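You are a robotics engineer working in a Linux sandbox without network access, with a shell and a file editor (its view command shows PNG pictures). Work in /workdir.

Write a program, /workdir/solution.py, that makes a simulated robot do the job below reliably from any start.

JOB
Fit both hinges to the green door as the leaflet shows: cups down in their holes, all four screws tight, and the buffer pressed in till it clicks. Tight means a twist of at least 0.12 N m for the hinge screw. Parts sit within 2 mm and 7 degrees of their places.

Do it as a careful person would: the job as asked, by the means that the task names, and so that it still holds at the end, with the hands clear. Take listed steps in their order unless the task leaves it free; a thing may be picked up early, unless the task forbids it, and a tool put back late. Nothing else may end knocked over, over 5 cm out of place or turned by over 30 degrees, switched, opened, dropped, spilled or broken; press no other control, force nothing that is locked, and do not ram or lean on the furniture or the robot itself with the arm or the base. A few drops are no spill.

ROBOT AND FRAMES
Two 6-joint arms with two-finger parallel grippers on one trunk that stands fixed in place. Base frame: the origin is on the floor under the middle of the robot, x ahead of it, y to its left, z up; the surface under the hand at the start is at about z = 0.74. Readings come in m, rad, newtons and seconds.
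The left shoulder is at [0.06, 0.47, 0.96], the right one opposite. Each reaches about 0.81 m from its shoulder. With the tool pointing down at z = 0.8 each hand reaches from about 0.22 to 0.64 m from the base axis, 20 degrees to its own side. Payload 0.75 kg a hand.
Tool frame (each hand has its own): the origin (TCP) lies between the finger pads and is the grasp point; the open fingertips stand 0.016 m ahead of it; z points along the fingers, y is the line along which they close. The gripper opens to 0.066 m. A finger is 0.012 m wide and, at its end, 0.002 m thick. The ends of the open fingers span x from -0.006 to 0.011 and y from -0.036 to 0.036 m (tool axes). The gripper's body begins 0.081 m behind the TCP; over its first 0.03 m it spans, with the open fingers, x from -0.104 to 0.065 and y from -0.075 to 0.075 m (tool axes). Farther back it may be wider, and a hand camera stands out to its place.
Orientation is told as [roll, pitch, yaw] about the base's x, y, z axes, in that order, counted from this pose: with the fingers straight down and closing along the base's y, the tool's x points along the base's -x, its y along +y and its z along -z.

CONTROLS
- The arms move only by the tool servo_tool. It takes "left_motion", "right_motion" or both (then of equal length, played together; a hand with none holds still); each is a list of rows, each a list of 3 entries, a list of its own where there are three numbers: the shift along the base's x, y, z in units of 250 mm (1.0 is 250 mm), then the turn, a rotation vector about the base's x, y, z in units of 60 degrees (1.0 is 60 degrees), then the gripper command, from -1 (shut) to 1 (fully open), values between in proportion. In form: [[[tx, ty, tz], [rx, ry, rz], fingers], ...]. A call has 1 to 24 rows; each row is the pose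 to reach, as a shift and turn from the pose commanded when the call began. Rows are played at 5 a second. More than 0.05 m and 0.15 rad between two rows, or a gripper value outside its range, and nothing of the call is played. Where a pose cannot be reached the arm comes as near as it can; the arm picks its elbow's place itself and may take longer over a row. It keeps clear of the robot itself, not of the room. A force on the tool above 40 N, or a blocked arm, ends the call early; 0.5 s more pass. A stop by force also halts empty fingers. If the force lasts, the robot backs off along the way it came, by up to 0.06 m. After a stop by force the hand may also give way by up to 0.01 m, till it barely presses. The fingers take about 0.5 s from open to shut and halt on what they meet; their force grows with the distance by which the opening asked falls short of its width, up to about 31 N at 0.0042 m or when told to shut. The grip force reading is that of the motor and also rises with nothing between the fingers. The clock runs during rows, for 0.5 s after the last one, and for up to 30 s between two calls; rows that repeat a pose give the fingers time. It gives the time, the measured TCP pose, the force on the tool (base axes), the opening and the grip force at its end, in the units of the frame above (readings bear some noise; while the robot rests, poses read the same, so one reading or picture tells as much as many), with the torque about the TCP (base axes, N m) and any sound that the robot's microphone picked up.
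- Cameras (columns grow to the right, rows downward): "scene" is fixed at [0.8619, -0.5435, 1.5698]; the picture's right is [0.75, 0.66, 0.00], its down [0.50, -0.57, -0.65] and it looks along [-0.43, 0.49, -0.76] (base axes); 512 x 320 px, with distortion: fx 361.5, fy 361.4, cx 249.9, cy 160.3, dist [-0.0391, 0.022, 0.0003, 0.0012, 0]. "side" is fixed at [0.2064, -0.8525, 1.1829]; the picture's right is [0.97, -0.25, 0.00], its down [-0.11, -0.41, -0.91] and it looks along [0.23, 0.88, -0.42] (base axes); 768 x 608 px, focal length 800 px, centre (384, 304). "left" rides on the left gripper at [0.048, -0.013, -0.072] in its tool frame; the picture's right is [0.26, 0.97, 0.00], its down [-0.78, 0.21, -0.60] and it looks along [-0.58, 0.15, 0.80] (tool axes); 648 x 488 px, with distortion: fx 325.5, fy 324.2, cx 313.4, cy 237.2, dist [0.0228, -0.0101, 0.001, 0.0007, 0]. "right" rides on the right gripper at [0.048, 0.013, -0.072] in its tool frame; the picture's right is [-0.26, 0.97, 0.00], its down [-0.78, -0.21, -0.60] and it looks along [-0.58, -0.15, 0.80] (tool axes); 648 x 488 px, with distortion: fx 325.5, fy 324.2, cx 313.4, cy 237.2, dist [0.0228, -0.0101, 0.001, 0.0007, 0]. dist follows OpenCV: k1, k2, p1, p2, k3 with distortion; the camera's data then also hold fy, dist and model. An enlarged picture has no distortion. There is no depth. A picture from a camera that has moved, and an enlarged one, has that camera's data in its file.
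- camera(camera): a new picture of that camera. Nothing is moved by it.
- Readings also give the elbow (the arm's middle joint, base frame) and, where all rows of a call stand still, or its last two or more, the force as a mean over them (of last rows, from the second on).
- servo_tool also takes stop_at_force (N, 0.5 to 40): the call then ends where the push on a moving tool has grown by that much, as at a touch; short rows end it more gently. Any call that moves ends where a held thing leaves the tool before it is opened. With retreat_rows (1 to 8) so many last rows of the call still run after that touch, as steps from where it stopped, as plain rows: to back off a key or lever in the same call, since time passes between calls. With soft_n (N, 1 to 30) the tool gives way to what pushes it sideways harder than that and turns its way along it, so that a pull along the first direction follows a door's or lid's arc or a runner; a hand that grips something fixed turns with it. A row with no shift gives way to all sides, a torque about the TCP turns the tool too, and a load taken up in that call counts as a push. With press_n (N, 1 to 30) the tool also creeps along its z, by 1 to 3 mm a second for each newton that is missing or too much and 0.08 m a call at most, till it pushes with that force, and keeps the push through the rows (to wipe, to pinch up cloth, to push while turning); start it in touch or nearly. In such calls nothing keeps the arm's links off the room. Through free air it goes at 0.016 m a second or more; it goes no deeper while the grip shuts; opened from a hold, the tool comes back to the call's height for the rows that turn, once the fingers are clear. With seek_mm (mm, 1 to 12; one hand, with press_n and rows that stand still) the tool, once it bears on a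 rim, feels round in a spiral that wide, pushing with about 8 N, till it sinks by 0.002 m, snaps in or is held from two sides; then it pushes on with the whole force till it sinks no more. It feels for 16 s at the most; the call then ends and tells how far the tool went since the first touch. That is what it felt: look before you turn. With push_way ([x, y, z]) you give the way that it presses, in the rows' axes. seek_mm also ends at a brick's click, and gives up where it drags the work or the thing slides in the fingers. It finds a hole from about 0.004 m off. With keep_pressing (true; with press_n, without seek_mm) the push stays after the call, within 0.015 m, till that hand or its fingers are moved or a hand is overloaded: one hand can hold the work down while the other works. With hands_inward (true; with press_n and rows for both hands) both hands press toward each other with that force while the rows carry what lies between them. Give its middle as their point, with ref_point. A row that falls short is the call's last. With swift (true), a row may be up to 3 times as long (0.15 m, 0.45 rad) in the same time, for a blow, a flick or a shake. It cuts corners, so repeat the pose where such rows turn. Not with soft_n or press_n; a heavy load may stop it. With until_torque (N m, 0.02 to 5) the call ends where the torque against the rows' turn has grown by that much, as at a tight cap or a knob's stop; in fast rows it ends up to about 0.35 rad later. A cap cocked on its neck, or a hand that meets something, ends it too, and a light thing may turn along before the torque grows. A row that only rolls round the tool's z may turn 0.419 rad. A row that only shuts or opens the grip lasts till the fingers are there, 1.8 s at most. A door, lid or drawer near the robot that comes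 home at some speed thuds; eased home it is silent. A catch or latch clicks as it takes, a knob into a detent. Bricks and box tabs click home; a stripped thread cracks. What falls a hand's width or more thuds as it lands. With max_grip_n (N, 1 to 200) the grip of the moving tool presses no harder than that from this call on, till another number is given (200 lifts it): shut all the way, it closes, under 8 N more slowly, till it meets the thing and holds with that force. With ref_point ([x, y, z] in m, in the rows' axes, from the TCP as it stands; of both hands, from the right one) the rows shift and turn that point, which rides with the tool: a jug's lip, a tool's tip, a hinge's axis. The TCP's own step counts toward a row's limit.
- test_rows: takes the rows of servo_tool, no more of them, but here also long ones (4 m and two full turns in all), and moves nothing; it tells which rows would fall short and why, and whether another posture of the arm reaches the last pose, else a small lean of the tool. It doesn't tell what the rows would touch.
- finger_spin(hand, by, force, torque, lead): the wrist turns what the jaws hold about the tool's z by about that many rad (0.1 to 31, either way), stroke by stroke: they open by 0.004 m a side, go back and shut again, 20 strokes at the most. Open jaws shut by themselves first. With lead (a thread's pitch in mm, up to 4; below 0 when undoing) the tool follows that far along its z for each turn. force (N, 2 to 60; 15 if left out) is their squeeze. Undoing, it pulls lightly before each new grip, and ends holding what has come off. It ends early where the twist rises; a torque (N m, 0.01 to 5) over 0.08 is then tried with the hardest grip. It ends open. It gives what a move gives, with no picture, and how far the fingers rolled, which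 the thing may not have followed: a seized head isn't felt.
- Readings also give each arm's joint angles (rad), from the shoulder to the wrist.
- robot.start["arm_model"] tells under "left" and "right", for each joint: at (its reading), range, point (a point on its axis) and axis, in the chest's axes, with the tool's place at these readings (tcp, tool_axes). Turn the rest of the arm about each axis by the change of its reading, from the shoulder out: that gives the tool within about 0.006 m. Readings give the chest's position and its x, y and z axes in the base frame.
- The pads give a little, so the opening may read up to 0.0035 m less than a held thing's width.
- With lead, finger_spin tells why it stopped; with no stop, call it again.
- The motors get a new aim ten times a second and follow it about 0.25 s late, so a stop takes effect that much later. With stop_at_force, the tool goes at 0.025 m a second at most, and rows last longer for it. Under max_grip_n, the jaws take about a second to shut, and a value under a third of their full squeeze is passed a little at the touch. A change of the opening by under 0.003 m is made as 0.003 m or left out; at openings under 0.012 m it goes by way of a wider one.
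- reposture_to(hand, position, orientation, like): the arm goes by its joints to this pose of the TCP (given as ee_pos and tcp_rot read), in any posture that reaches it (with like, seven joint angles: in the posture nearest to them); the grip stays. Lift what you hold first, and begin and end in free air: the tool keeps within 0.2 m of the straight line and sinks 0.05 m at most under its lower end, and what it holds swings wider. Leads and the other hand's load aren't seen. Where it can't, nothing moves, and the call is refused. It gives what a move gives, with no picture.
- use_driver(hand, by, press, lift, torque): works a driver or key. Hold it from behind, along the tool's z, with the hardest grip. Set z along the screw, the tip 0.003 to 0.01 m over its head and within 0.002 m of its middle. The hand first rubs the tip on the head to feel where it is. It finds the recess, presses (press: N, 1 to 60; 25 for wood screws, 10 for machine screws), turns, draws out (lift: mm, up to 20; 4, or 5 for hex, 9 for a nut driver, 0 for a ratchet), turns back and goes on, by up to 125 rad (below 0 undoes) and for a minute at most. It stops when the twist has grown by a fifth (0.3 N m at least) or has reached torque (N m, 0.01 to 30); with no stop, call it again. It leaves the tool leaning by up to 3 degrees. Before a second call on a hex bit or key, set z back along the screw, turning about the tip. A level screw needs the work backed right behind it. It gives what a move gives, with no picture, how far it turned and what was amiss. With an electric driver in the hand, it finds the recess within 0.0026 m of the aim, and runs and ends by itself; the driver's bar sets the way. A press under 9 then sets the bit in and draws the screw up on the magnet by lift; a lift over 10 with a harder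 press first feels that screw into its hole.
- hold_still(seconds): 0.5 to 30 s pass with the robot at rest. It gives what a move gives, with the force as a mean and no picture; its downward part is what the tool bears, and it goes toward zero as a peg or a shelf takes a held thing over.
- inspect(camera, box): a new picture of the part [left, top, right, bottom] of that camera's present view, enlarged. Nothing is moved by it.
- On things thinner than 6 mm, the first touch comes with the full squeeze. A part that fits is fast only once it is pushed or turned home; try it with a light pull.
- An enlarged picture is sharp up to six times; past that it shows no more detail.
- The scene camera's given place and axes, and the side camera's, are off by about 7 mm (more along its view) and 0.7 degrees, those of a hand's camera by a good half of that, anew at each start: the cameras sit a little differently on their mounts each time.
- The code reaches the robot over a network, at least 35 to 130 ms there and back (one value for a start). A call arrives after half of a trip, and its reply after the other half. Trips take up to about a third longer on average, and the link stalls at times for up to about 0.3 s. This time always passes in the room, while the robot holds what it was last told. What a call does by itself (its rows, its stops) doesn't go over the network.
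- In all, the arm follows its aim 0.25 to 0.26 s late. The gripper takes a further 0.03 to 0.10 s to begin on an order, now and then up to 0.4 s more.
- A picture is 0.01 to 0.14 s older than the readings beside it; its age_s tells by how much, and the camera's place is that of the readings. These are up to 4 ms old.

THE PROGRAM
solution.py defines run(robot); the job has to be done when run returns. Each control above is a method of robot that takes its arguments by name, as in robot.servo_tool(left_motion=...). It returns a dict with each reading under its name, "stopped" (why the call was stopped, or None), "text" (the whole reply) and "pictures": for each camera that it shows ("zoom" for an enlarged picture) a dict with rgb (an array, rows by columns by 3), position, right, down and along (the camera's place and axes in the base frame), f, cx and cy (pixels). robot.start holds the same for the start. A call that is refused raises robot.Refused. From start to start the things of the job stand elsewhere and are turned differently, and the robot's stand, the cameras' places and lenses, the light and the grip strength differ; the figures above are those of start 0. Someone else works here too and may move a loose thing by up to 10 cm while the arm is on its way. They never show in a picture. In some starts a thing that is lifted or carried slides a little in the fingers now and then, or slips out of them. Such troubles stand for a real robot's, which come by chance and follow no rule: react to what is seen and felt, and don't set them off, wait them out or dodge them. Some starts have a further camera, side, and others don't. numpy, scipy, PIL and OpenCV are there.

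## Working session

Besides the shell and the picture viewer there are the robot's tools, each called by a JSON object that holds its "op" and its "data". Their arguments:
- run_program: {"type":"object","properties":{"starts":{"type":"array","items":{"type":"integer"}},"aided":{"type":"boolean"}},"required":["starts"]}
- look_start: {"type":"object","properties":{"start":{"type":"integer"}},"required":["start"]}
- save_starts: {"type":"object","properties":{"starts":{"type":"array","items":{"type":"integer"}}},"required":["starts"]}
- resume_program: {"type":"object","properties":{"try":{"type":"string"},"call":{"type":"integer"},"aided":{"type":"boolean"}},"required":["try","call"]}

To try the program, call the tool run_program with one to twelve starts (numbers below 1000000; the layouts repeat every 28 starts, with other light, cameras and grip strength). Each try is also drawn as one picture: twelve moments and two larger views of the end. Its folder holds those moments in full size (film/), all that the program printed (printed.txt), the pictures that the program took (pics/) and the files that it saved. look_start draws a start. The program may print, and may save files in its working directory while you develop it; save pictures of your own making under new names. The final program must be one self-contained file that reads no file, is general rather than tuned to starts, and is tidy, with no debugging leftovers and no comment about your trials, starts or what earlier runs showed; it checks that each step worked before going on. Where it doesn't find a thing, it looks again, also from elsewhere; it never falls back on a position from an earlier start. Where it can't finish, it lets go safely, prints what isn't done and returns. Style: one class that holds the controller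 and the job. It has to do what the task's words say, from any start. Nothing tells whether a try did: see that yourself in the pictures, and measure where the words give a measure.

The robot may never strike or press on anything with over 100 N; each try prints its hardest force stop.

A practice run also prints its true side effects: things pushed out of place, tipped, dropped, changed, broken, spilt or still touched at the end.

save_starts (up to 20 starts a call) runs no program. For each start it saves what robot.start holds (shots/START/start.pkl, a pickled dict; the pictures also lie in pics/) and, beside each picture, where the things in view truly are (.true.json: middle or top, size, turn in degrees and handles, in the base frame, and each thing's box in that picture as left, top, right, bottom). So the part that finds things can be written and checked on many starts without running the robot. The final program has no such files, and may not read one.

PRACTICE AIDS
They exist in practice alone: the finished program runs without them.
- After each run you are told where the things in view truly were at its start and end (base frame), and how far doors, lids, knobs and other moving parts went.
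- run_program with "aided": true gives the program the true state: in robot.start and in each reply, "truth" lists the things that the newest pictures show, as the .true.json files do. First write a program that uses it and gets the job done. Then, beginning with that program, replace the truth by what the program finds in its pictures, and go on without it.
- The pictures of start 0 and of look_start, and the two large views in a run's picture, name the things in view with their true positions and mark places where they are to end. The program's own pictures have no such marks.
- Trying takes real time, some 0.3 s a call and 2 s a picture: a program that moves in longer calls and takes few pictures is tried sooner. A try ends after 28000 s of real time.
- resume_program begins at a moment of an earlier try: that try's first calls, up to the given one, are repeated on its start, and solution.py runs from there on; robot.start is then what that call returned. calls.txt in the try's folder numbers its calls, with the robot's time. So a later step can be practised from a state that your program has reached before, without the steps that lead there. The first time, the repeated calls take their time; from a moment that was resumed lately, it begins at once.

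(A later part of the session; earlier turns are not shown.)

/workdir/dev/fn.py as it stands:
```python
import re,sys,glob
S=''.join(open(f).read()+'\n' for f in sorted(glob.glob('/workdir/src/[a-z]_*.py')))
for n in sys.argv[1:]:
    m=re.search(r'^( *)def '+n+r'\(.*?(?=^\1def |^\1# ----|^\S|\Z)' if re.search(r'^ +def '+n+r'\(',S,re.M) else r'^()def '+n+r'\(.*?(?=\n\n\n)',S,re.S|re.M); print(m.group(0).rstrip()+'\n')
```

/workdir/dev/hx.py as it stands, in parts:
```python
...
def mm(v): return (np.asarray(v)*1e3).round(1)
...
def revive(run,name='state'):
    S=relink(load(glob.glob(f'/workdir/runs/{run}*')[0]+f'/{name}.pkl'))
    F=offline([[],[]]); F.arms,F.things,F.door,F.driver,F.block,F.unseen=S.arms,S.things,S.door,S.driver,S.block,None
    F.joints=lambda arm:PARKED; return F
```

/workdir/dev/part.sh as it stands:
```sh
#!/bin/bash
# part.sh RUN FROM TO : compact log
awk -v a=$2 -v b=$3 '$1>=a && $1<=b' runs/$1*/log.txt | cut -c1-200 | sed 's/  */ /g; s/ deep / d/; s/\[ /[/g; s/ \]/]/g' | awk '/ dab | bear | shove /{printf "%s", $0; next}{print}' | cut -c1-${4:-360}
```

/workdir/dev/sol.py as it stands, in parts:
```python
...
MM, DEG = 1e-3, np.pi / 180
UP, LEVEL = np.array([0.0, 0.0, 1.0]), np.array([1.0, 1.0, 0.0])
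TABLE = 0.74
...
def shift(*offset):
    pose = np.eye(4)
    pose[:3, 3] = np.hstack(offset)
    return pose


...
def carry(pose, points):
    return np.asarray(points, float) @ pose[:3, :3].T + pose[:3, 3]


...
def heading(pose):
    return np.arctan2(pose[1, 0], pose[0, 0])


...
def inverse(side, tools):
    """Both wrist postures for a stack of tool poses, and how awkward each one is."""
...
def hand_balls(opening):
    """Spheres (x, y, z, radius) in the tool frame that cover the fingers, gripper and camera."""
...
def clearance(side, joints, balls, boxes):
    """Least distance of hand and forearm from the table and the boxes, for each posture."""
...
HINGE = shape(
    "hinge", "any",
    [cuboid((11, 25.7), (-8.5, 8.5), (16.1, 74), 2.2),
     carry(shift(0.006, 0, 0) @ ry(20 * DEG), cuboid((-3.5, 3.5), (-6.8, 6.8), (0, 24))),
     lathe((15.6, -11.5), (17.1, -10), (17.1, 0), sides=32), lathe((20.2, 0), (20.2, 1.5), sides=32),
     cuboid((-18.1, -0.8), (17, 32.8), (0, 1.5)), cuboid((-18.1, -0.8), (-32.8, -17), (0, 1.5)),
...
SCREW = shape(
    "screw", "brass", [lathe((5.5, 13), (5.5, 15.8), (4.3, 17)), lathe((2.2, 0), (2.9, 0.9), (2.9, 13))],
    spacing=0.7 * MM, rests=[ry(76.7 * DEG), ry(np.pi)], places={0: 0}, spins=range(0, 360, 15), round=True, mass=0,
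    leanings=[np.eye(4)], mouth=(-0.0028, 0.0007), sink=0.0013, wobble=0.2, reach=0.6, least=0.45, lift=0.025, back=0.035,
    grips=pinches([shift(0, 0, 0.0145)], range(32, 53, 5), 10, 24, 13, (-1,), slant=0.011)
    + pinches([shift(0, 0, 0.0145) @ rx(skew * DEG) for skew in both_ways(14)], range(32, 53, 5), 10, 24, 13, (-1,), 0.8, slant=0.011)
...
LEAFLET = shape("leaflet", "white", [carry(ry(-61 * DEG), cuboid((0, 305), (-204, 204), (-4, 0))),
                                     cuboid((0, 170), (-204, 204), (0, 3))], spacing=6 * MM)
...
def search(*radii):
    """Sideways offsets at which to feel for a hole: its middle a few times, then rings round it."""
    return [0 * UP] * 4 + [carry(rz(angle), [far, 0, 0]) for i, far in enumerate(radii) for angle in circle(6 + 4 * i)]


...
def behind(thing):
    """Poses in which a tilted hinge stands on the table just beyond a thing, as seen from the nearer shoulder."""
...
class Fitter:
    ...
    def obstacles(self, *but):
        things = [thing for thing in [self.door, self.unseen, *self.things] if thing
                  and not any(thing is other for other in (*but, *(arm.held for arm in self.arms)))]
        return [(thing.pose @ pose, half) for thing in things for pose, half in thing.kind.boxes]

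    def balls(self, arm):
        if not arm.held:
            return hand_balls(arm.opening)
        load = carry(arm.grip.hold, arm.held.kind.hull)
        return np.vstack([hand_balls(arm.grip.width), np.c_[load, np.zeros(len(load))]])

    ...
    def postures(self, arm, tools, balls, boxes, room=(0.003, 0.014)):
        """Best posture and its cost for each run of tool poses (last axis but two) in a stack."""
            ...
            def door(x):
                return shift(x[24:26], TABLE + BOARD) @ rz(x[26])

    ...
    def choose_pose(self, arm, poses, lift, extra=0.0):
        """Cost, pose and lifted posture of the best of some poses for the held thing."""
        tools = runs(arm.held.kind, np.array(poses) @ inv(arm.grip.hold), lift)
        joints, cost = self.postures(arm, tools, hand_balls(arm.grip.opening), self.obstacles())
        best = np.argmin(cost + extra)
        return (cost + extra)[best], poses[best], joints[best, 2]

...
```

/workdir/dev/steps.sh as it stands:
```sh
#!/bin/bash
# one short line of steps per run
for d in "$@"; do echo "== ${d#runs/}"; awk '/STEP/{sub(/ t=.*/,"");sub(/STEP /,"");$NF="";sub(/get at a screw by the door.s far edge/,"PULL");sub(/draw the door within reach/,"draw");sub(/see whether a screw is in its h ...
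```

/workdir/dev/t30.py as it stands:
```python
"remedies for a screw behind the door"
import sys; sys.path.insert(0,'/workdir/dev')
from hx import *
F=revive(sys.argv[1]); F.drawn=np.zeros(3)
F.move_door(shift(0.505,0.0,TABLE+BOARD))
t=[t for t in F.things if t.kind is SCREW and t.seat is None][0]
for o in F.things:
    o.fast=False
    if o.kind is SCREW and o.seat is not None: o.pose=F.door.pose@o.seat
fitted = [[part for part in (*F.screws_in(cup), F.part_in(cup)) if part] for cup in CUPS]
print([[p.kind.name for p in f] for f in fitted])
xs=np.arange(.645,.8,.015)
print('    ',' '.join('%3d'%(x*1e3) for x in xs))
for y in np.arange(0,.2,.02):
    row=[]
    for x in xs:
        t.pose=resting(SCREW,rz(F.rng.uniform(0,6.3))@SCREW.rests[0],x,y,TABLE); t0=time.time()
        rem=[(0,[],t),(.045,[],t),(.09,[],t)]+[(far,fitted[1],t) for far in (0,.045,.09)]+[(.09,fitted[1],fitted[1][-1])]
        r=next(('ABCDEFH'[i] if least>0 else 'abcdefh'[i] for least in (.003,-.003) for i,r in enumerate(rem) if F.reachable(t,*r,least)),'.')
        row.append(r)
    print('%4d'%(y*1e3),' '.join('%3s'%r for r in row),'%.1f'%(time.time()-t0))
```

{"op": "run_program", "data": {"starts": [263,265,270,252,254,267], "aided": true}}

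```text
start 263: the program ran to its end; ended at 3580 s after 1125 calls; force stops 0; side effects: dr hinge0 on the floor; picture: runs/066_start263/film.png
truly, at the start (base frame, m): concealed hinge middle [0.38, 0.458, 0.762], turned 98.0 degrees; concealed hinge middle [0.679, 0.295, 0.783], turned 138.0 degrees; hinge screw middle [0.379, -0.405, 0.744], turned -116.0 degrees; hinge screw middle [0.347, -0.276, 0.744], turned 87.0 degrees; hinge screw middle [0.351, -0.228, 0.744], turned 63.0 degrees; hinge screw middle [0.38, -0.221, 0.744], turned 114.0 degrees; door buffer middle [0.449, -0.37, 0.748], turned 59.0 degrees; cross screwdriver middle [0.615, -0.392, 0.841], turned -121.0 degrees; screw block middle [0.445, -0.3, 0.749], turned -90.0 degrees; wall unit door middle [0.505, 0.0, 0.749], turned -90.0 degrees; electric cross screwdriver middle [0.657, -0.319, 0.899], turned -121.0 degrees; way bar (green end pushed in: it drives in; red: o middle [0.653, -0.317, 0.848], slid to 0.005 (shut -0.005, open 0.005); tool block middle [0.636, -0.356, 0.775], turned -121.0 degrees; electric cross screwdriver shaft middle [0.657, -0.32, 0.795], turned to -0.0 degrees (shut 0.0, open 360.0); hinge block middle [0.504, 0.351, 0.749], turned -95.0 degrees
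truly, at the end (base frame, m): concealed hinge middle [0.638, 0.225, 0.022], turned 62.0 degrees; concealed hinge middle [0.527, -0.105, 0.789], turned -88.0 degrees; hinge screw middle [0.379, -0.405, 0.744], turned -116.0 degrees; hinge screw middle [0.514, -0.13, 0.766], turned -130.0 degrees; hinge screw middle [0.328, 0.169, 0.762], turned 22.0 degrees; hinge screw middle [0.677, -0.011, 0.744], turned -68.0 degrees; door buffer middle [0.449, -0.37, 0.748], turned 59.0 degrees; hinge block middle [0.504, 0.351, 0.749], turned -95.0 degrees; screw block middle [0.445, -0.3, 0.749], turned -90.0 degrees; cross screwdriver middle [0.615, -0.392, 0.841], turned -121.0 degrees
truly, parts that move: way bar (green end pushed in: it drives in; red: o slides from -5 (shut) to 5 (open) mm: 5 at the start, 5 to 5 on the way, 5 at the end; electric cross screwdriver shaft turns from 0 (shut) to 360 (open) degrees: -0 at the start, -0 to -0 on the way, -0 at the end

start 265: the program ran to its end; ended at 2426 s after 1111 calls; force stops 0; side effects: none; picture: runs/066_start265/film.png
truly, at the start (base frame, m): concealed hinge middle [0.628, 0.43, 0.783], turned 177.0 degrees; concealed hinge middle [0.382, 0.347, 0.763], turned 64.0 degrees; hinge screw middle [0.587, -0.363, 0.744], turned -77.0 degrees; hinge screw middle [0.344, -0.066, 0.744], turned 97.0 degrees; hinge screw middle [0.324, -0.154, 0.744], turned -135.0 degrees; hinge screw middle [0.562, -0.257, 0.744], turned -42.0 degrees; door buffer middle [0.516, -0.365, 0.748], turned 103.0 degrees; screw block middle [0.445, -0.3, 0.749], turned -90.0 degrees; wall unit door middle [0.505, 0.0, 0.749], turned -90.0 degrees; hinge block middle [0.552, 0.303, 0.749], turned -97.0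 degrees; electric cross screwdriver middle [0.724, -0.257, 0.899], turned -52.0 degrees; way bar (green end pushed in: it drives in; red: o middle [0.72, -0.26, 0.848], slid to 0.005 (shut -0.005, open 0.005); electric cross screwdriver shaft middle [0.725, -0.257, 0.795], turned to -0.0 degrees (shut 0.0, open 360.0)
truly, at the end (base frame, m): concealed hinge middle [0.33, 0.049, 0.801], turned -136.0 degrees; concealed hinge middle [0.535, 0.111, 0.789], turned -93.0 degrees; hinge screw middle [0.689, -0.021, 0.744], turned 53.0 degrees; hinge screw middle [0.522, 0.087, 0.766], turned 75.0 degrees; hinge screw middle [0.523, 0.135, 0.766], turned 167.0 degrees; hinge screw middle [0.337, 0.165, 0.762], turned 15.0 degrees; door buffer middle [0.516, -0.365, 0.748], turned 103.0 degrees; wall unit door middle [0.422, -0.002, 0.749], turned -91.0 degrees; hinge block middle [0.552, 0.303, 0.749], turned -97.0 degrees; screw block middle [0.445, -0.3, 0.749], turned -90.0 degrees
truly, parts that move: way bar (green end pushed in: it drives in; red: o slides from -5 (shut) to 5 (open) mm: 5 at the start, 5 to 5 on the way, 5 at the end; electric cross screwdriver shaft turns from 0 (shut) to 360 (open) degrees: -0 at the start, -0 to -0 on the way, -0 at the end

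start 270: the program ran to its end; ended at 2646 s after 1113 calls; force stops 0; side effects: dr tools power is still touched; picture: runs/066_start270/film.png
truly, at the start (base frame, m): concealed hinge middle [0.378, 0.278, 0.783], turned 98.0 degrees; concealed hinge middle [0.709, 0.339, 0.783], turned -28.0 degrees; hinge screw middle [0.341, -0.26, 0.744], turned -159.0 degrees; hinge screw middle [0.588, -0.243, 0.744], turned -151.0 degrees; hinge screw middle [0.516, -0.459, 0.744], turned -167.0 degrees; hinge screw middle [0.325, -0.147, 0.744], turned -161.0 degrees; door buffer middle [0.53, -0.294, 0.748], turned -15.0 degrees; screw block middle [0.445, -0.3, 0.749], turned -90.0 degrees; electric cross screwdriver middle [0.671, -0.279, 0.899], turned -63.0 degrees; way bar (green end pushed in: it drives in; red: o middle [0.667, -0.281, 0.848], slid to 0.005 (shut -0.005, open 0.005); wall unit door middle [0.505, 0.0, 0.749], turned -90.0 degrees; cross screwdriver middle [0.71, -0.353, 0.841], turned -63.0 degrees; electric cross screwdriver shaft middle [0.672, -0.279, 0.795], turned to -0.0 degrees (shut 0.0, open 360.0); tool block middle [0.691, -0.317, 0.775], turned -63.0 degrees
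truly, at the end (base frame, m): concealed hinge middle [0.511, -0.12, 0.789], turned -93.0 degrees; concealed hinge middle [0.525, 0.109, 0.789], turned -92.0 degrees; hinge screw middle [0.707, -0.053, 0.744], turned -111.0 degrees; hinge screw middle [0.511, 0.086, 0.755], turned 131.0 degrees; hinge screw middle [0.498, -0.144, 0.755], turned 58.0 degrees; hinge screw middle [0.514, 0.134, 0.755], turned -30.0 degrees; door buffer middle [0.526, -0.293, 0.748], turned -98.0 degrees; electric cross screwdriver middle [0.511, 0.137, 0.985], turned -103.0 degrees; way bar (green end pushed in: it drives in; red: o middle [0.506, 0.139, 0.934], slid to 0.005 (shut -0.005, open 0.005); electric cross screwdriver shaft middle [0.511, 0.14, 0.881], turned to -6051.8 degrees (shut 0.0, open 360.0); wall unit door middle [0.408, 0.001, 0.749], turned -93.0 degrees; hinge block middle [0.515, 0.31, 0.749], turned -90.0 degrees; leaflet middle [0.801, 0.056, 0.873], turned -76.0 degrees
truly, parts that move: way bar (green end pushed in: it drives in; red: o slides from -5 (shut) to 5 (open) mm: 5 at the start, 5 to 5 on the way, 5 at the end; electric cross screwdriver shaft turns from 0 (shut) to 360 (open) degrees: -0 at the start, -6051.8 to 0.6 on the way, -6051.8 at the end

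start 252: the program ran to its end; ended at 1421 s after 663 calls; force stops 0; side effects: none; picture: runs/066_start252/film.png
truly, at the start (base frame, m): concealed hinge middle [0.722, 0.323, 0.783], turned 64.0 degrees; concealed hinge middle [0.426, 0.445, 0.763], turned 63.0 degrees; hinge screw middle [0.438, -0.378, 0.744], turned 162.0 degrees; hinge screw middle [0.389, -0.262, 0.744], turned -49.0 degrees; hinge screw middle [0.386, -0.18, 0.744], turned -137.0 degrees; hinge screw middle [0.6, -0.245, 0.744], turned -126.0 degrees; door buffer middle [0.464, -0.421, 0.748], turned 9.0 degrees; screw block middle [0.495, -0.3, 0.749], turned -90.0 degrees; wall unit door middle [0.555, 0.0, 0.749], turned -90.0 degrees; electric cross screwdriver middle [0.733, -0.274, 0.899], turned -83.0 degrees; way bar (green end pushed in: it drives in; red: o middle [0.729, -0.274, 0.848], slid to 0.005 (shut -0.005, open 0.005); hinge block middle [0.565, 0.31, 0.749], turned -90.0 degrees
truly, at the end (base frame, m): concealed hinge middle [0.658, -0.125, 0.789], turned -87.0 degrees; concealed hinge middle [0.656, 0.105, 0.789], turned -90.0 degrees; hinge screw middle [0.645, -0.102, 0.755], turned 110.0 degrees; hinge screw middle [0.644, 0.128, 0.755], turned 0.0 degrees; hinge screw middle [0.645, -0.15, 0.755], turned 73.0 degrees; hinge screw middle [0.644, 0.08, 0.755], turned -135.0 degrees; door buffer middle [0.442, -0.012, 0.758], turned -167.0 degrees; screw block middle [0.495, -0.3, 0.749], turned -90.0 degrees
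truly, parts that move: way bar (green end pushed in: it drives in; red: o slides from -5 (shut) to 5 (open) mm: 5 at the start, 5 to 5 on the way, 5 at the end; electric cross screwdriver shaft turns from 0 (shut) to 360 (open) degrees: -0 at the start, -7747 to -0 on the way, -7746.9 at the end

start 254: the program ran to its end; ended at 1382 s after 659 calls; force stops 0; side effects: none; picture: runs/066_start254/film.png
truly, at the start (base frame, m): concealed hinge middle [0.453, 0.541, 0.783], turned -102.0 degrees; concealed hinge middle [0.668, 0.38, 0.783], turned 52.0 degrees; hinge screw middle [0.357, -0.119, 0.744], turned 70.0 degrees; hinge screw middle [0.35, 0.055, 0.744], turned -74.0 degrees; hinge screw middle [0.418, -0.283, 0.744], turned -140.0 degrees; hinge screw middle [0.351, -0.198, 0.744], turned 66.0 degrees; door buffer middle [0.465, -0.297, 0.748], turned -140.0 degrees; electric cross screwdriver middle [0.625, -0.215, 0.899], turned -95.0 degrees; screw block middle [0.445, -0.2, 0.749], turned -90.0 degrees; way bar (green end pushed in: it drives in; red: o middle [0.62, -0.214, 0.848], slid to 0.005 (shut -0.005, open 0.005); cross screwdriver middle [0.618, -0.298, 0.841], turned -95.0 degrees; electric cross screwdriver shaft middle [0.626, -0.215, 0.795], turned to -0.0 degrees (shut 0.0, open 360.0); tool block middle [0.622, -0.257, 0.775], turned -95.0 degrees; wall unit door middle [0.505, 0.1, 0.749], turned -90.0 degrees
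truly, at the end (base frame, m): concealed hinge middle [0.618, 0.205, 0.789], turned -90.0 degrees; concealed hinge middle [0.615, -0.025, 0.789], turned -93.0 degrees; hinge screw middle [0.602, -0.049, 0.755], turned 94.0 degrees; hinge screw middle [0.606, 0.181, 0.755], turned -31.0 degrees; hinge screw middle [0.603, -0.001, 0.755], turned 107.0 degrees; hinge screw middle [0.606, 0.229, 0.755], turned 25.0 degrees; door buffer middle [0.401, 0.094, 0.758], turned -147.0 degrees; hinge block middle [0.515, 0.41, 0.749], turned -90.0 degrees
truly, parts that move: way bar (green end pushed in: it drives in; red: o slides from -5 (shut) to 5 (open) mm: 5 at the start, 5 to 5 on the way, 5 at the end; electric cross screwdriver shaft turns from 0 (shut) to 360 (open) degrees: -0 at the start, -7833.6 to 0.3 on the way, -7833.3 at the end

start 267: the program ran to its end; ended at 2654 s after 1101 calls; force stops 0; side effects: none; picture: runs/066_start267/film.png
truly, at the start (base frame, m): concealed hinge middle [0.375, 0.263, 0.763], turned 132.0 degrees; concealed hinge middle [0.605, 0.477, 0.783], turned 133.0 degrees; hinge screw middle [0.429, -0.433, 0.744], turned -141.0 degrees; hinge screw middle [0.349, -0.343, 0.744], turned -140.0 degrees; hinge screw middle [0.336, -0.288, 0.744], turned -59.0 degrees; hinge screw middle [0.449, -0.339, 0.744], turned 101.0 degrees; door buffer middle [0.482, -0.364, 0.748], turned 104.0 degrees; screw block middle [0.445, -0.25, 0.749], turned -90.0 degrees; wall unit door middle [0.505, 0.05, 0.749], turned -90.0 degrees; electric cross screwdriver middle [0.709, -0.263, 0.899], turned -75.0 degrees; way bar (green end pushed in: it drives in; red: o middle [0.704, -0.264, 0.848], slid to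 0.005 (shut -0.005, open 0.005); cross screwdriver middle [0.732, -0.343, 0.841], turned -75.0 degrees; electric cross screwdriver shaft middle [0.709, -0.262, 0.795], turned to -0.0 degrees (shut 0.0, open 360.0)
truly, at the end (base frame, m): concealed hinge middle [0.571, 0.166, 0.789], turned -87.0 degrees; concealed hinge middle [0.572, -0.065, 0.789], turned -91.0 degrees; hinge screw middle [0.429, -0.433, 0.744], turned -141.0 degrees; hinge screw middle [0.495, -0.196, 0.744], turned 36.0 degrees; hinge screw middle [0.56, -0.089, 0.766], turned -30.0 degrees; hinge screw middle [0.558, 0.189, 0.766], turned 1.0 degrees; door buffer middle [0.482, -0.364, 0.748], turned 104.0 degrees; wall unit door middle [0.461, 0.05, 0.749], turned -90.0 degrees; screw block middle [0.445, -0.25, 0.749], turned -90.0 degrees; electric cross screwdriver middle [0.709, -0.263, 0.899], turned -75.0 degrees; way bar (green end pushed in: it drives in; red: o middle [0.704, -0.264, 0.848], slid to 0.005 (shut -0.005, open 0.005); electric cross screwdriver shaft middle [0.709, -0.262, 0.795], turned to -0.0 degrees (shut 0.0, open 360.0); tool block middle [0.721, -0.303, 0.775], turned -75.0 degrees; cross screwdriver middle [0.732, -0.343, 0.841], turned -75.0 degrees
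truly, parts that move: way bar (green end pushed in: it drives in; red: o slides from -5 (shut) to 5 (open) mm: 5 at the start, 5 to 5 on the way, 5 at the end; electric cross screwdriver shaft turns from 0 (shut) to 360 (open) degrees: -0 at the start, -0 to -0 on the way, -0 at the end
```

```bash
cd /workdir; for s in 263 265 270 252 254 267; do dev/steps.sh runs/066_start$s; done; grep -h 'DROP\|HOE\|CLEAR' runs/066*/log.txt | cut -c1-160
```

```text
== 066_start263
0 survey|73 fit hinge 1|164 fit hinge 2|222 set 3|359 set 1|411 set 4|411 !nogrip screw|412 PULL|440 PULL|468 PULL|533 !there is no room to draw screw nearer|534 PULL|557 !there is no room to draw screw nearer|558 PULL|578 !hinge left the fingers|579 PULL|709 !there is no room to draw screw nearer|710 PULL|732 !there is no room to draw screw nearer|733 PULL|757 !there is no room to draw screw nearer|758 PULL|779 !there is no room to draw screw nearer|780 PULL|803 !there is no room to draw screw nearer|804 PULL|841 !hinge left the fingers|842 PULL|895 !a hinge is not found again|896 PULL|943 !a hinge is not found again|944 PULL|989 !a hinge is not found again|990 fit hinge 2|1031 !a hinge is not found again|1032 fit hinge 2|1071 !a hinge is not found again|1072 fit hinge 2|1124 !a hinge is not found again| if s.n>getattr(s,"limit",1 SystemError: call limit END ["get at a screw by the do
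== 066_start265
0 survey|72 fit hinge 1| 86 !screw left the fingers|87 fit hinge 1|111 !hinge left the fingers|112 fit hinge 1|176 fit hinge 2|238 set 3|310 see|322 set 3|356 !screw left the fingers|357 fit hinge 2|395 set 3|430 !screw left the fingers|431 set 3|504 !screw does not find its hole|505 set 3|534 set 1|572 !screw does not find its hole|573 fit hinge 1|608 set 1|608 !nogrip screw|609 set 1|641 set 4|696 set 2|711 !screw left the fingers|712 set 2|734 !nogrip screw|735 set 2|737 !nogrip screw|738 set 2|740 !nogrip screw|741 PULL|771 PULL|798 PULL|839 !there is no room to draw screw nearer|840 PULL|868 !there is no room to draw screw nearer|869 PULL|894 !there is no room to draw screw nearer|895 PULL|919 !there is no room to draw screw nearer|920 PULL|940 !hinge left the fingers|941 PULL|987 !there is no room to draw screw nearer|988 PULL|1013 !there is no room to draw screw nearer|1014 PULL|1039 !there is no room to draw screw nearer|1040 PULL|1065 !there is no room to draw screw nearer|1066 PULL|1088 !there is no room to draw screw nearer|1089 PULL|1110 !hinge left the fingers| if s.n>getattr(s,"limit",1 SystemError: call limit END ["get at a screw by the do
== 066_start270
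0 survey|100 !a hinge is not found|101 survey|182 fit hinge 1|259 fit hinge 2|322 set 3|380 see|392 set 3|432 set 1|480 set 4|480 !nogrip screw|481 PULL|508 PULL|535 PULL|576 !there is no room to draw screw nearer|577 PULL|601 !there is no room to draw screw nearer|602 PULL|630 !there is no room to draw screw nearer|631 PULL|654 !there is no room to draw screw nearer|655 PULL|678 !there is no room to draw screw nearer|679 PULL|701 !there is no room to draw screw nearer|702 PULL|726 !there is no room to draw screw nearer|727 PULL|752 !there is no room to draw screw nearer|753 PULL|777 !there is no room to draw screw nearer|778 PULL|803 !there is no room to draw screw nearer|804 PULL|828 !there is no room to draw screw nearer|829 PULL|852 !there is no room to draw screw nearer|853 fit hinge 1|874 set 1|902 set 4|933 set 2|933 !nogrip screw|934 set 2|937 !nogrip screw|938 set 2|940 !nogrip screw|941 set 2|943 !nogrip screw|944 set 2|946 !nogrip screw|947 set 2|949 !nogrip screw|950 tighten 1|990 !screw has not gone down|991 see|1003 tighten 1|1015 !driver left the fingers|1016 tighten 1|1020 !nogrip driver|1021 tighten 1|1078 tighten 3|1095 tighten 4| if s.n>getattr(s,"limit",1 SystemError: call limit END ["get at a screw by the do
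== 066_start252
0 survey|73 draw|101 fit hinge 1|158 fit hinge 2|192 set 3|261 !hole is not where it was|262 find the door|266 set 3|283 !nogrip screw|284 set 3|316 set 1|349 set 4|401 set 2|434 tighten 1|472 tighten 2|490 tighten 3|537 tighten 4|556 put the driver back|596 set the buffer|650 press the buffer in|661|661| END [] 663 calls real 1770 142
== 066_start254
0 survey|71 draw|145 fit hinge 1|201 fit hinge 2|235 set 3|271 set 1|301 set 4|355 set 2|408 tighten 1|446 tighten 2|466 tighten 3|508 tighten 4|527 put the driver back|560 shift the door back|587 set the buffer|638 press the buffer in|657|659| END [] 659 calls real 1708 138
== 066_start267
0 survey|72 fit hinge 1|109 !hinge left the fingers|110 fit hinge 1|176 fit hinge 2|229 set 3|267 !screw left the fingers|268 set 3|282 !nogrip screw|283 set 3|287 !nogrip screw|288 set 3|326 !screw left the fingers|327 set 3|395 set 1|446 !screw does not find its hole|447 fit hinge 1|461 !hinge left the fingers|462 fit hinge 1|496 !nogrip hinge|497 fit hinge 1|499 !nogrip hinge|500 fit hinge 1|502 !nogrip hinge|503 get at a hinge by the door's far edge|530 get at a hinge by the door's far edge|548 !screw left the fingers|549 get at a hinge by the door's far edge|596 fit hinge 1|631 fit hinge 2|665 set 3|745 see|757 set 3|769 !screw left the fingers|770 set 3|787 !screw left the fingers|788 set 1|875 !screw does not find its hole|876 set 1|908 set 4|964 set 2|1014 !screw does not find its hole|1015 set 2|1046 !screw left the fingers|1047 set 2|1067 !screw left the fingers|1068 set 2|1093 !screw left the fingers|1094 set 2|1100 !nogrip screw| if s.n>getattr(s,"limit",1 SystemError: call limit END ['set screw 3', 'set screw
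 71 CLEAR screw [358.3  57.  742.4]
 92 CLEAR screw [ 367.2 -111.2  742.4]
 93 DROP 0.66 -0.02 162.70857577682239 [660. -20. 790.]
101 DROPPED [667.  -17.9 742.4]
468 CLEAR screw [511.5  94.7 757.3]
493 HOE [667.  -17.9 742.4]
534 HOE [666.5 -19.1 742.5]
558 HOE [666.5 -19.1 742.5]
579 HOE [666.5 -19.1 742.5]
710 HOE [666.5 -19.1 742.5]
733 HOE [666.5 -19.1 742.5]
758 HOE [666.5 -19.1 742.5]
780 HOE [666.5 -19.1 742.5]
804 HOE [666.5 -19.1 742.5]
842 HOE [666.5 -19.1 742.5]
896 HOE [666.5 -19.1 742.5]
944 HOE [666.5 -19.1 742.5]
 84 DROP 0.67 0.1 161.05469483835833 [670. 100. 790.]
798 CLEAR screw [ 520.  -146.2  757.1]
822 HOE [697.7 -33.2 740.6]
840 HOE [697.7 -33.5 742.5]
869 HOE [697.7 -33.5 742.5]
895 HOE [697.7 -33.5 742.5]
920 HOE [697.7 -33.5 742.5]
941 HOE [697.7 -33.5 742.5]
988 HOE [697.7 -33.5 742.5]
1014 HOE [697.7 -33.5 742.5]
1040 HOE [697.7 -33.5 742.5]
1066 HOE [697.7 -33.5 742.5]
1089 HOE [697.7 -33.5 742.5]
530 CLEAR screw [562.6 134.1 757.4]
549 CLEAR hinge [572.4 157.9 757.8]
570 CLEAR hinge [721.  121.3 762.9]
195 DROP 0.685 -0.045 162.66713706450386 [685. -45. 790.]
203 DROPPED [698.4 -46.8 742.5]
535 CLEAR screw [ 503.6 -138.8  758.3]
558 HOE [698.4 -46.8 742.5]
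577 HOE [698.1 -47.7 742.6]
602 HOE [698.1 -47.7 742.6]
631 HOE [698.1 -47.7 742.6]
655 HOE [698.1 -47.7 742.6]
679 HOE [698.1 -47.7 742.6]
702 HOE [698.1 -47.7 742.6]
727 HOE [698.1 -47.7 742.6]
753 HOE [698.1 -47.7 742.6]
778 HOE [698.1 -47.7 742.6]
804 HOE [698.1 -47.7 742.6]
829 HOE [698.1 -47.7 742.6]
```

```bash
cd /workdir; cat > dev/t32.py <<'EOF'
import re,glob,sys
for f in sorted(sum([glob.glob(f'runs/{r}*/log.txt') for r in sys.argv[1:]],[])):
    L=open(f,errors='ignore').read().split('\n')
    for i,l in enumerate(L):
        if 'left the fingers' in l:
            g=next((x for x in L[i::-1] if ' grip ' in x and 'FAIL' not in x),'')
            prev=[re.sub(r'\s+',' ',x).replace('[ ','[')[:62] for x in L[max(0,i-4):i] if 'door' not in x]
            nxt=next((re.sub(r'\s+',' ',x) for x in L[i:i+60] if 'examine' in x and 'True' in x or 'stands True' in x),'')
            print(f.split('/')[1][-3:],l.split()[0],' '.join(g.split()[2:5]),re.sub(r'stopped in |; the commanded.*one|the held thing |\(\w+ hand\)|: left the tool','',l.split('|')[1])[:34],'<<',' ; '.join(prev[-2:]),'>>',nxt[17:36])
EOF
python dev/t32.py 066; grep -c . runs/066_start267/calls.txt; sed -n 262,269p runs/066_start267/calls.txt | cut -c1-250
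```

```text
263 578 hinge right fine  ('row 10 : left the tool', 0.0661 << 575 shut w 17.1 ; 577 hold True 0.65 w 17.1 [0.1 -0.7 -0.1] [0.3 0.1 0.6] pic 11 >>  [480. 85. 775.] Tr
263 841 hinge right fine  ('row 10 : left the tool', 0.0661 << 838 shut w 17.1 ; 840 hold True 0.69 w 17.1 [-1. -0.4 -0.1] [0.3 0.2 1.2] pic 18 >> 
265 86 screw left rough  ('row 7 : left the tool', 0.0, 0. <<  84 hold True 0.66 w 17.2 [1. 0.1 -0.1] [1.1 -0.2 -0.8] ROUGH  ;  84 DROP 0.67 0.1 161.05469483835833 [670. 100. 790.] >>  [425. 395. 757.] T
265 111 hinge left rough  ('row 5 : left the tool', 0.0, 0. << 108 shut w 12.2 ; 110 hold True 0.71 w 12.2 [-0.6 1.7 0.2] [-0. -0.1 -0.8] ROUGH >>  [415. 440. 757.] T
265 356 screw left fine  ('row 11 : left the tool', 0.0, 0 << 353 hold True 0.45 w 9.6 [0.9 -22.9 -1.5] [-0.7 -0. -0.7] pic  ; 353 tip [-4.4 -5.8 1.6] ([0.603, 0.086, 0.769], 39) >>  [415. 0. 761.] Tru
265 430 screw left rough  ('row 3 : left the tool', 0.0, 0. << 428 dab [0.4 0.8 -0.8] deep 0.002  ; 429 shut w 10.2 >>  [571. 64. 761.] Tr
265 711 screw right fine  ('row 22 : left the tool', 0.0653 << 708 shut w 9.6 ; 710 hold True 0.70 w 9.6 [-3.4 -1.8 0.4] [-1.7 0.8 1.5] pic 18 >>  [620. 95. 750.] Tr
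265 940 hinge right fine  ('row 4 : left the tool', 0.066,  << 938 dab [-0.5 0.2 0.4] deep 0.0  ; 939 shut w 14.2 >>  [365. 10. 775.] Tr
265 1110 hinge right fine  ('row 4 : left the tool', 0.066,  << 1108 dab [0.3 1.4 0.9] deep 0.0  ; 1109 shut w 14.2 >> 
267 109 hinge right fine  ('row 23 : left the tool', 0.0661 << 105 hold True 0.57 w 17.1 [0. 0.4 0.7] [0.2 0.2 -0. ] pic 30 ; 108 hold True 0.67 w 17.1 [0.5 0.1 0.7] [0.3 0.3 -0.1] pic 31 >>  [535. 130. 775.] T
267 267 screw left fine  ('row 13 : left the tool', 0.0, 0 << 264 shut w 9.5 ; 266 hold True 0.63 w 9.5 [-2.2 -0.4 1.1] [-1.4 0.1 0.8] pic 63 >>  [ 510. -205. 743.]
267 326 screw left fine  ('row 14 : left the tool', 0.0, 0 << 322 shut w 9.5 ; 324 hold True 0.69 w 9.5 [-1.5 0.1 0.8] [-1.7 0. 0.2] pic 77 >>  [600. 60. 761.] Tr
267 461 hinge right fine  ('row 19 : left the tool', 0.0661 << 458 hold True 0.64 w 17.1 [0.4 -0.3 0.4] [0.9 0.2 0.8] pic 113 ; 460 hold True 0.65 w 17.1 [0.7 -0.4 0.5] [0.7 0.3 1.2] pic 114 >>  [680. 110. 757.] T
267 548 screw left fine  ('row 6 : left the tool', 0.0, 0. << 542 shut w 9.7 ; 545 hold True 0.80 w 10.3 [0.6 -0.2 -0.2] [-1.6 0.2 -2.8] ROUG >>  [690. 125. 757.] T
267 769 screw left rough  ('row 3 : left the tool', 0.0, 0. << 767 dab [-0.3 1. 1.4] deep 0.002  ; 768 shut w 16.2 >>  [566. 132. 761.] T
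267 787 screw left rough  ('row 3 : left the tool', 0.0076, << 785 dab [-0.1 0.1 1.5] deep 0.002  ; 786 shut w 16.4 >>  [564. 134. 761.] T
267 1046 screw right fine  ('row 7 : left the tool', 0.0653, << 1043 shut w 9.5 ; 1045 hold True 0.80 w 9.5 [-2.8 -1.6 0.5] [-1. 0.4 1.8] pic 25 >> w [415. -70. 761.] 
267 1067 screw right rough  ('row 11 : left the tool', 0.0653 << 1063 shut w 10.1 ; 1065 hold True 0.65 w 10.1 [0.1 -1.1 -0.4] [-1.4 -0. -1.2] ROU >> w [540. -60. 761.] 
267 1093 screw left fine  ('row 13 : left the tool', 0.0, 0 << 1089 shut w 9.7 ; 1091 hold True 0.70 w 9.7 [2.1 0.5 -1.6] [-1.1 -0. 0.8] pic 27 >> w [ 500. -200. 743.
270 1015 driver right fine  ('row 11 : left the tool', 0.066, << 1012 shut w 41.6 ; 1014 hold True 0.89 w 41.6 [0.1 0.5 0.2] [0.1 0.5 1.2] pic 235 >> er [412. 13. 791.] 
1101
262 661.7 s servo_tool
263 664.0 s servo_tool
264 665.6 s servo_tool
265 666.9 s servo_tool
266 667.1 s inspect
267 671.0 s servo_tool
268 672.5 s servo_tool
269 678.5 s servo_tool
```

```bash
cd /workdir; dev/part.sh 066_start270 535 580 200 | tail -22; python dev/fn.py clearance
```

```text
535 STEP get at a screw by the door's far edge make_room t=1472 real=1786
535 CLEAR screw [503.6 -138.8 758.3]
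535 grip screw right fine z [0.53 0. -0.85] x [-0.8 0. -0.5] q [0.4 0.7 1.5 0.7 0.8 -1.6]
539 refine screw True 0.84 moved 2 axis 0 spin 0 pic 133
541 dab [-1.4 0. 0.6] d0 542 dab [-0.1 -1.9 -0.5] d0 543 dab [0.8 0.8 -3.1] d0.002 544 shut w 9.6
546 hold True 0.65 w 9.6 [-0.1 -1.3 0.9] [-0.8 0.5 -2.9] pic 134
551 hold True 0.64 w 10.2 [0.5 -5.3 1.] [-0.3 0.8 -2.6] pic 135
553 dab [-1.8 1. 0.4] d0 554 dab [-0.7 0.4 0.7] d0.003 558 refine screw True 0.74 moved 1 axis 1 spin 1 pic 136
558 set down
558 HOE [698.4 -46.8 742.5]
558 CHECKPOINT prehoe
561 examine screw [705. -51. 743.] True 0.73
561 grip hinge right fine z [0. 0.42 -0.91] x [-0. -0.9 -0.4] q [0.5 0.7 1.1 0.4 1.1 -1.3]
565 refine hinge True 0.74 moved 7 axis 0 spin -2 pic 138
567 dab [0.2 -1.1 1.1] d0 568 dab [-1. -0.3 -0.8] d0 569 dab [0.5 1.1 -0.1] d0.0 570 shut w 14.2
572 hold True 0.63 w 14.2 [-0.1 -0.5 -0.1] [0.9 0.3 0.7] pic 139
576 hold True 0.60 w 14.2 [-0.2 -0.5 0.] [1. 0.5 0.8] pic 140
576 FAIL there is no room to draw the screw nearer | 
577 STEP get at a screw by the door's far edge make_room t=1576 real=1904
577 HOE [698.1 -47.7 742.6]
577 CHECKPOINT prehoe
580 hold True 0.59 w 14.2 [0. -0.4 0.2] [0.9 0.5 0.9] pic 141
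def clearance(side, joints, balls, boxes):
    """Least distance of hand and forearm from the table and the boxes, for each posture."""
    poses = frames(side, joints)
    forearm = np.array([[0, 0, z, 0.036] for z in np.arange(0.04, 0.29, 0.04)])
    points = np.concatenate([spread(poses[5], balls), spread(poses[2], forearm)], -2)
    radii = np.r_[balls[:, 3], forearm[:, 3]]
    distance = points[..., 2] - TABLE
    for pose, half in BODY + boxes:
        close = ((points - pose[:3, 3]) ** 2).sum(-1) < (norm(half) + 0.08) ** 2
        distance[close] = np.minimum(distance[close], box_distance(points[close], pose, half))
    return (distance - radii).min(-1)
```

```bash
cd /workdir; cat > dev/t33.py <<'EOF'
import re,glob,sys
for r in sys.argv[1:]:
  out=[]
  for f in sorted(glob.glob(f'runs/{r}*/log.txt')):
    L=open(f,errors='ignore').read().split('\n')
    for i,l in enumerate(L):
        if re.search(r'grip (screw|buffer) \w+ rough',l):
            j=next((j for j in range(i+1,len(L)) if re.search(r' grip \w+ \w+ (fine|rough)|STEP|set down',L[j])),len(L)-1)
            seg=L[i:j+1]; w=[x for x in seg if 'shut w' in x]
            if not w: continue
            end='set' if 'set down' in seg[-1] else 'LOST' if any('left the f' in x for x in seg) else 'MISS' if not any(' hold ' in x for x in seg) else '?'
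            out.append(l.split()[2][0]+w[0].split()[-1]+end)
  print(r,' '.join(out))
EOF
python dev/t33.py 060 061 062 063 064 065 066; for s in 769 787; do dev/part.sh 066_start267 $((s-12)) $s 200 | tail -5; done
```

```text
060 s16.3set s3.3set s9.5set s9.6set s3.5set s8.7set s0.0MISS s3.4set s3.4set s9.7set b6.3set s9.4set s9.4set b0.0MISS b19.4set s9.6set s9.6set s9.6set s9.6set
061 s3.0set s9.5set s9.5set s9.5set b14.3set s9.6set s9.4set b6.5set s9.5set b14.6set s9.6set s9.6set s9.6set s9.6set
062 s9.5set s9.5set s9.5set b14.4set s9.7set s9.5set s9.5set s3.5set s3.5LOST s9.4set s9.5set s9.7set s9.6set s9.6set b6.4set s3.3set s9.6LOST
063 
064 s9.5set s9.6set s9.7set s9.6set s9.5set s9.6set s9.6set b20.8set s9.6set s9.6set s16.6set s9.4set s9.4set b6.4set s9.5set b20.8set s9.5LOST s9.5set s9.6LOST b6.5set
065 s16.6set s9.4set s9.4set s9.5set s9.5set b6.5set s9.5set s9.4set b6.7set s9.9set s9.9set s9.9set b14.8set s9.5set s0.0MISS s9.5set s9.5set s9.5set s9.5set
066 s10.1set s9.8set b7.3set s9.9set s9.9set s10.1set s9.9set b15.2set s19.7MISS s10.1? s22.9MISS s22.0MISS s17.4set s10.1set s9.9set s17.4set s9.6set s17.2LOST s10.2set s10.2LOST s10.2set s9.9set s9.7set s10.1set s10.1set s16.9set s16.2LOST s16.4LOST s10.3set s10.3set s10.1LOST s9.9? s17.2set
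760 examine screw [565. 136. 761.] True 0.67
760 grip screw left rough z [0.99 0. 0.12] x [0.1 0. -1.] q [0.7 0.9 1. -0.3 1. 0.9]
763 refine screw True 0.67 moved 0 axis 2 spin -1 pic 199
765 dab [-1.8 0.2 -2.4] d0 766 dab [3.1 -1.7 3.3] d0 767 dab [-0.3 1. 1.4] d0.002 768 shut w 16.2
769 FAIL the screw left the fingers | ('stopped in row 3 (left hand): the held thing left the tool; the commanded pose is now the measured one', 0.0, 0.0659)
779 refine screw True 0.62 moved 1 axis 0 spin -0 pic 201
781 dab [-0.8 0.3 -0.5] d0 782 dab [-1.2 0.7 -2.8] d0 783 dab [0.8 -1. 1.3] d0.002 784 dab [1.3 -2. 1.5] d0.002 785 dab [-0.1 0.1 1.5] d0.002 786 shut w 16.4
787 FAIL the screw left the fingers | ('stopped in row 3 (left hand): the held thing left the tool; the commanded pose is now the measured one', 0.0076, 0.0659)
```

```bash
cd /workdir; cat > dev/t34.py <<'EOF'
import sys; sys.path.insert(0,'/workdir/dev')
from hx import *
for run in ('066_start270','066_start263','066_start265'):
    F=revive(run,'prehoe'); t=[t for t in F.things if t.kind is SCREW and t.pose[0,3]>.64][0]
    hs=[h for h in F.things if h.kind is HINGE]; arm=F.arms[1]
    h=arm.held if arm.held else None
    print(run,mm(t.pose[:3,3]),mm(F.door.pose[:3,3]),[(mm(h.pose[:3,3]),h.seat is not None) for h in hs],[a.held and a.held.kind.name for a in F.arms])
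    if not arm.held: continue
    cost,pose,q=F.choose_pose(arm,behind(t),HINGE.lift); print(cost,q)
    goal=pose@inv(arm.grip.hold)
    ways = np.outer(np.arange(0, 0.1, 0.01), pose[:3, 2] * LEVEL / norm(pose[:2, 2]))
    tools = np.array([[shift(way + 0.008 * UP) @ goal] for way in ways])
    print(F.postures(arm, tools, F.balls(arm), F.obstacles(t))[1])
    J=inverse(arm.side,tools)[0][0,:,0]
    print(mm(clearance(arm.side,J,F.balls(arm),[])),mm(clearance(arm.side,J,F.balls(arm),F.obstacles(t))),mm(clearance(arm.side,J,hand_balls(.017),F.obstacles(t))),inverse(arm.side,tools)[1][0,:,0])
EOF
python dev/t34.py
```

```text
066_start270 [698.1 -47.7 742.6] [410.3   2.8 758.3] [(array([322.8, 116.6, 769.2]), False), (array([520.7, 114.4, 758.3]), True)] [None, 'hinge']
1.8749470836354438 [ 0.52  1.08  1.02 -0.89 -0.33 -0.63]
[ inf 1.5  1.17 1.18  inf  inf  inf  inf  inf  inf]
[8.8 8.8 8.8 8.8 8.8 8.8 8.8 8.8 8.8 8.8] [ 0.2  8.8  8.8  6.7  0.1 -4.1 -6.  -6.7 -6.7 -6.7] [11.6 11.6 11.6  6.7  0.1 -4.1 -6.  -6.7 -6.7 -6.7] [1.27 0.8  0.48 0.28 0.16 0.07 0.03 0.02 0.07 0.13]
066_start263 [666.5 -19.1 742.5] [414.    3.9 757.8] [(array([378.4,  92.5, 774.7]), False), (array([ 521. , -110.9,  757.8]), True)] [None, None]
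066_start265 [697.7 -33.5 742.5] [426.8  -4.4 757.8] [(array([537.3, 107. , 757.8]), True), (array([335. ,  47.7, 769. ]), False)] [None, 'hinge']
1.7388854850575202 [ 0.52  1.1   0.97 -1.2  -0.37 -0.42]
[2.12 1.59 1.75  inf  inf  inf  inf  inf  inf  inf]
[8.8 8.8 8.8 8.8 8.8 8.8 8.8 8.8 8.8 8.8] [ 8.8  8.8  4.5  0.3 -1.6 -2.5 -2.9 -2.9 -2.9 -2.9] [14.9 10.1  4.5  0.3 -1.6 -2.5 -2.9 -2.9 -2.9 -2.9] [1.38 0.86 0.5  0.28 0.15 0.08 0.03 0.01 0.   0.  ]
```

```bash
cd /workdir; sed -i 's/^xs=np.arange/if len(sys.argv)>2: F.unseen=unseen(BOARD)\nxs=np.arange/' dev/t30.py; python dev/t30.py 065_start233 slab; python - <<'EOF'
import sys; sys.path.insert(0,'/workdir/dev')
from hx import *
F=revive('066_start270','prehoe'); t=[t for t in F.things if t.kind is SCREW and t.pose[0,3]>.64][0]; arm=F.arms[1]
L=[o for o in F.things if o.kind is LEAFLET][0]; print(mm(L.pose[:3,3]),heading(L.pose)/DEG)
cost,pose,q=F.choose_pose(arm,behind(t),HINGE.lift); goal=pose@inv(arm.grip.hold)
B=hand_balls(.017); z=carry(goal,B[:,:3])[:,2]-B[:,3]-TABLE; print(B[np.argsort(z)[:4]]*1e3,mm(np.sort(z)[:4])); print(goal.round(2), pose.round(2))
EOF
```

```text
[['screw', 'hinge'], ['screw', 'screw', 'hinge']]
     645 660 675 690 705 720 735 750 765 780 795
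   0   H   H   h   .   .   .   .   .   .   .   . 0.1
  20   H   H   H   h   .   .   .   .   .   .   . 0.1
  40   H   H   H   H   h   .   .   .   .   .   . 0.1
  60   H   H   H   H   H   .   .   .   .   .   . 0.1
  80   H   H   H   H   H   H   .   .   .   .   . 0.1
 100   H   H   H   H   H   H   H   .   .   .   . 0.1
 120   H   H   H   H   H   H   H   h   .   .   . 0.1
 140   H   H   H   H   H   H   H   H   .   .   . 0.1
 160   H   H   H   H   H   H   H   H   H   .   . 0.1
 180   H   H   H   H   H   H   H   H   H   .   . 0.1
[708.2  45.8 740. ] 14.798993525509516
[[  7.    64.   -90.    23.  ]
 [ -7.    64.   -90.    23.  ]
 [  7.    45.71 -90.    23.  ]
 [ -7.    45.71 -90.    23.  ]] [ 3.6  5.7 20.8 22.9]
[[ 0.66 -0.32  0.67  0.67]
 [-0.73 -0.1   0.67 -0.06]
 [-0.15 -0.94 -0.3   0.8 ]
 [ 0.    0.    0.    1.  ]] [[ 0.33 -0.31 -0.89  0.73]
 [ 0.11  0.95 -0.29 -0.04]
 [ 0.94  0.    0.34  0.76]
 [ 0.    0.    0.    1.  ]]
```

```bash
cd /workdir; python dev/fn.py route paced on_table somewhere; dev/part.sh 066_start265 700 741 200 | cut -c1-170; grep -l 'on the floor' runs/*/*.txt | head
```

```text
def route(start, goal, room, rng, margin=0.03):
    """Corners of a free path in joint space, found with two random trees, or None."""
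    ends = np.array([start, goal])
    tight = room(ends) - 0.002

    def free(a, b):
        joints = between(a, b, 0.02)
        needed = (tight + 0.09 * abs(joints[:, None] - ends).max(2)).min(1)
        return (room(joints) > np.minimum(needed, margin)).all()

    def branch(tree, i):
        return [] if i < 0 else branch(tree, tree[i][1]) + [tree[i][0]]

    if free(start, goal):
        return [start, goal]
    trees = [[(start, -1)], [(goal, -1)]]
    for count in range(1200):
        scatter = rng.normal(0, 0.15 + count / 1000, 6) * [0.5, 1, 1, 1, 1, 1] - [0, 0.15, 0.1, 0, 0, 0]
        new = np.clip(start + (goal - start) * rng.random() + scatter, LOWEST + 0.15, HIGHEST - 0.15)
        new[2] = np.clip(new[2], 0.6, 2.75)
        for second, tree in enumerate(trees[::1 - 2 * (count % 2)]):
            i = np.argmin(norm([node - new for node, _ in tree], axis=1))
            step = new - tree[i][0]
            new = new if second else tree[i][0] + step * min(1, 0.6 / abs(step).max())
            new[4] = np.copysign(max(abs(new[4]), 0.3), new[4])
            if not free(tree[i][0], new):
                break
            tree.append((new, i))
        else:
            path = branch(trees[0], len(trees[0]) - 1) + branch(trees[1], len(trees[1]) - 1)[-2::-1]
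            corners = [0]
            while corners[-1] < len(path) - 1:
                i = corners[-1]
                corners.append(next(j for j in range(len(path) - 1, i, -1) if j == i + 1 or free(path[i], path[j])))
            return [path[i] for i in corners]
    return None

def paced(side, corners, balls, room):
    """Postures, one a row, along a path: slow where there is little room, and resting at its corners."""
    rows = []
    for a, b in zip(corners, corners[1:]):
        path = np.vstack([a, between(a, b, 0.01)])
        sweeps = norm(np.diff(spread(forward(side, path), balls), axis=0), axis=2).max(1)
        allowed = np.clip(0.6 * minimum_filter1d(room(path[1:]), 15), 0.015, 0.07)
        times = np.cumsum(np.maximum(sweeps / allowed, abs(np.diff(path, axis=0)).max(1) / 0.09))
        rows += [*path[1 + np.searchsorted(times, np.arange(1, times[-1]))], b, b]
    return rows[:-1]

    def on_table(self, points):
        """Whether points are over the table, and not over the leaflet's foot."""
        x, y, _ = np.moveaxis(carry(inv(self.table), points), -1, 0)
        free = (x > -0.2) & (x < 0.45) & (abs(y) < 0.59)
        for thing in self.things:
            if thing.kind is LEAFLET:
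                x, y, _ = np.moveaxis(carry(inv(thing.pose), points), -1, 0)
                free &= (x < 0.01) | (abs(y) > 0.2)
        return free

    def somewhere(self):
        """A place on the table, taken at random."""
        return carry(self.door.pose, self.rng.uniform([-0.15, -0.5, -BOARD], [0.2, 0.5, -BOARD]))

702 refine screw True 0.79 moved 3 axis 0 spin -0 pic 185
704 dab [-2.2 1.3 -0.4] d0 705 dab [0.2 3.4 1.3] d0 706 dab [-1.5 -0.7 2.2] d0.002 707 dab [0.5 -0.9 2.3] d0.002 708 shut w 9.6
710 hold True 0.70 w 9.6 [-3.4 -1.8 0.4] [-1.7 0.8 1.5] pic 186
711 FAIL the screw left the fingers | ('stopped in row 22 (right hand): the held thing left the tool; the commanded pose is now the measured one', 0.0653, 0.0)
712 STEP set screw 2 stand t=1579 real=1985
715 take_aim False
717 examine screw [587. -5. 761.] False 0.00
719 examine screw [660. 50. 743.] False 0.00
720 examine screw [680. 35. 743.] False 0.00
721 examine screw [655. -5. 743.] False 0.00
724 examine screw [620. 95. 750.] True 0.62
729 examine screw [619. 92. 763.] True 0.56
730 examine screw [690. -25. 743.] False 0.00
731 examine screw [650. 70. 761.] False 0.00
734 examine screw [690. -25. 743.] True 0.91
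734 FAIL no grip brings the screw to its place | 
735 STEP set screw 2 stand t=1631 real=2046
737 examine screw [692. -28. 743.] True 0.83
737 FAIL no grip brings the screw to its place | 
738 STEP set screw 2 stand t=1640 real=2055
740 examine screw [692. -27. 743.] True 0.82
740 FAIL no grip brings the screw to its place | 
741 STEP get at a screw by the door's far edge make_room t=1645 real=2062
```

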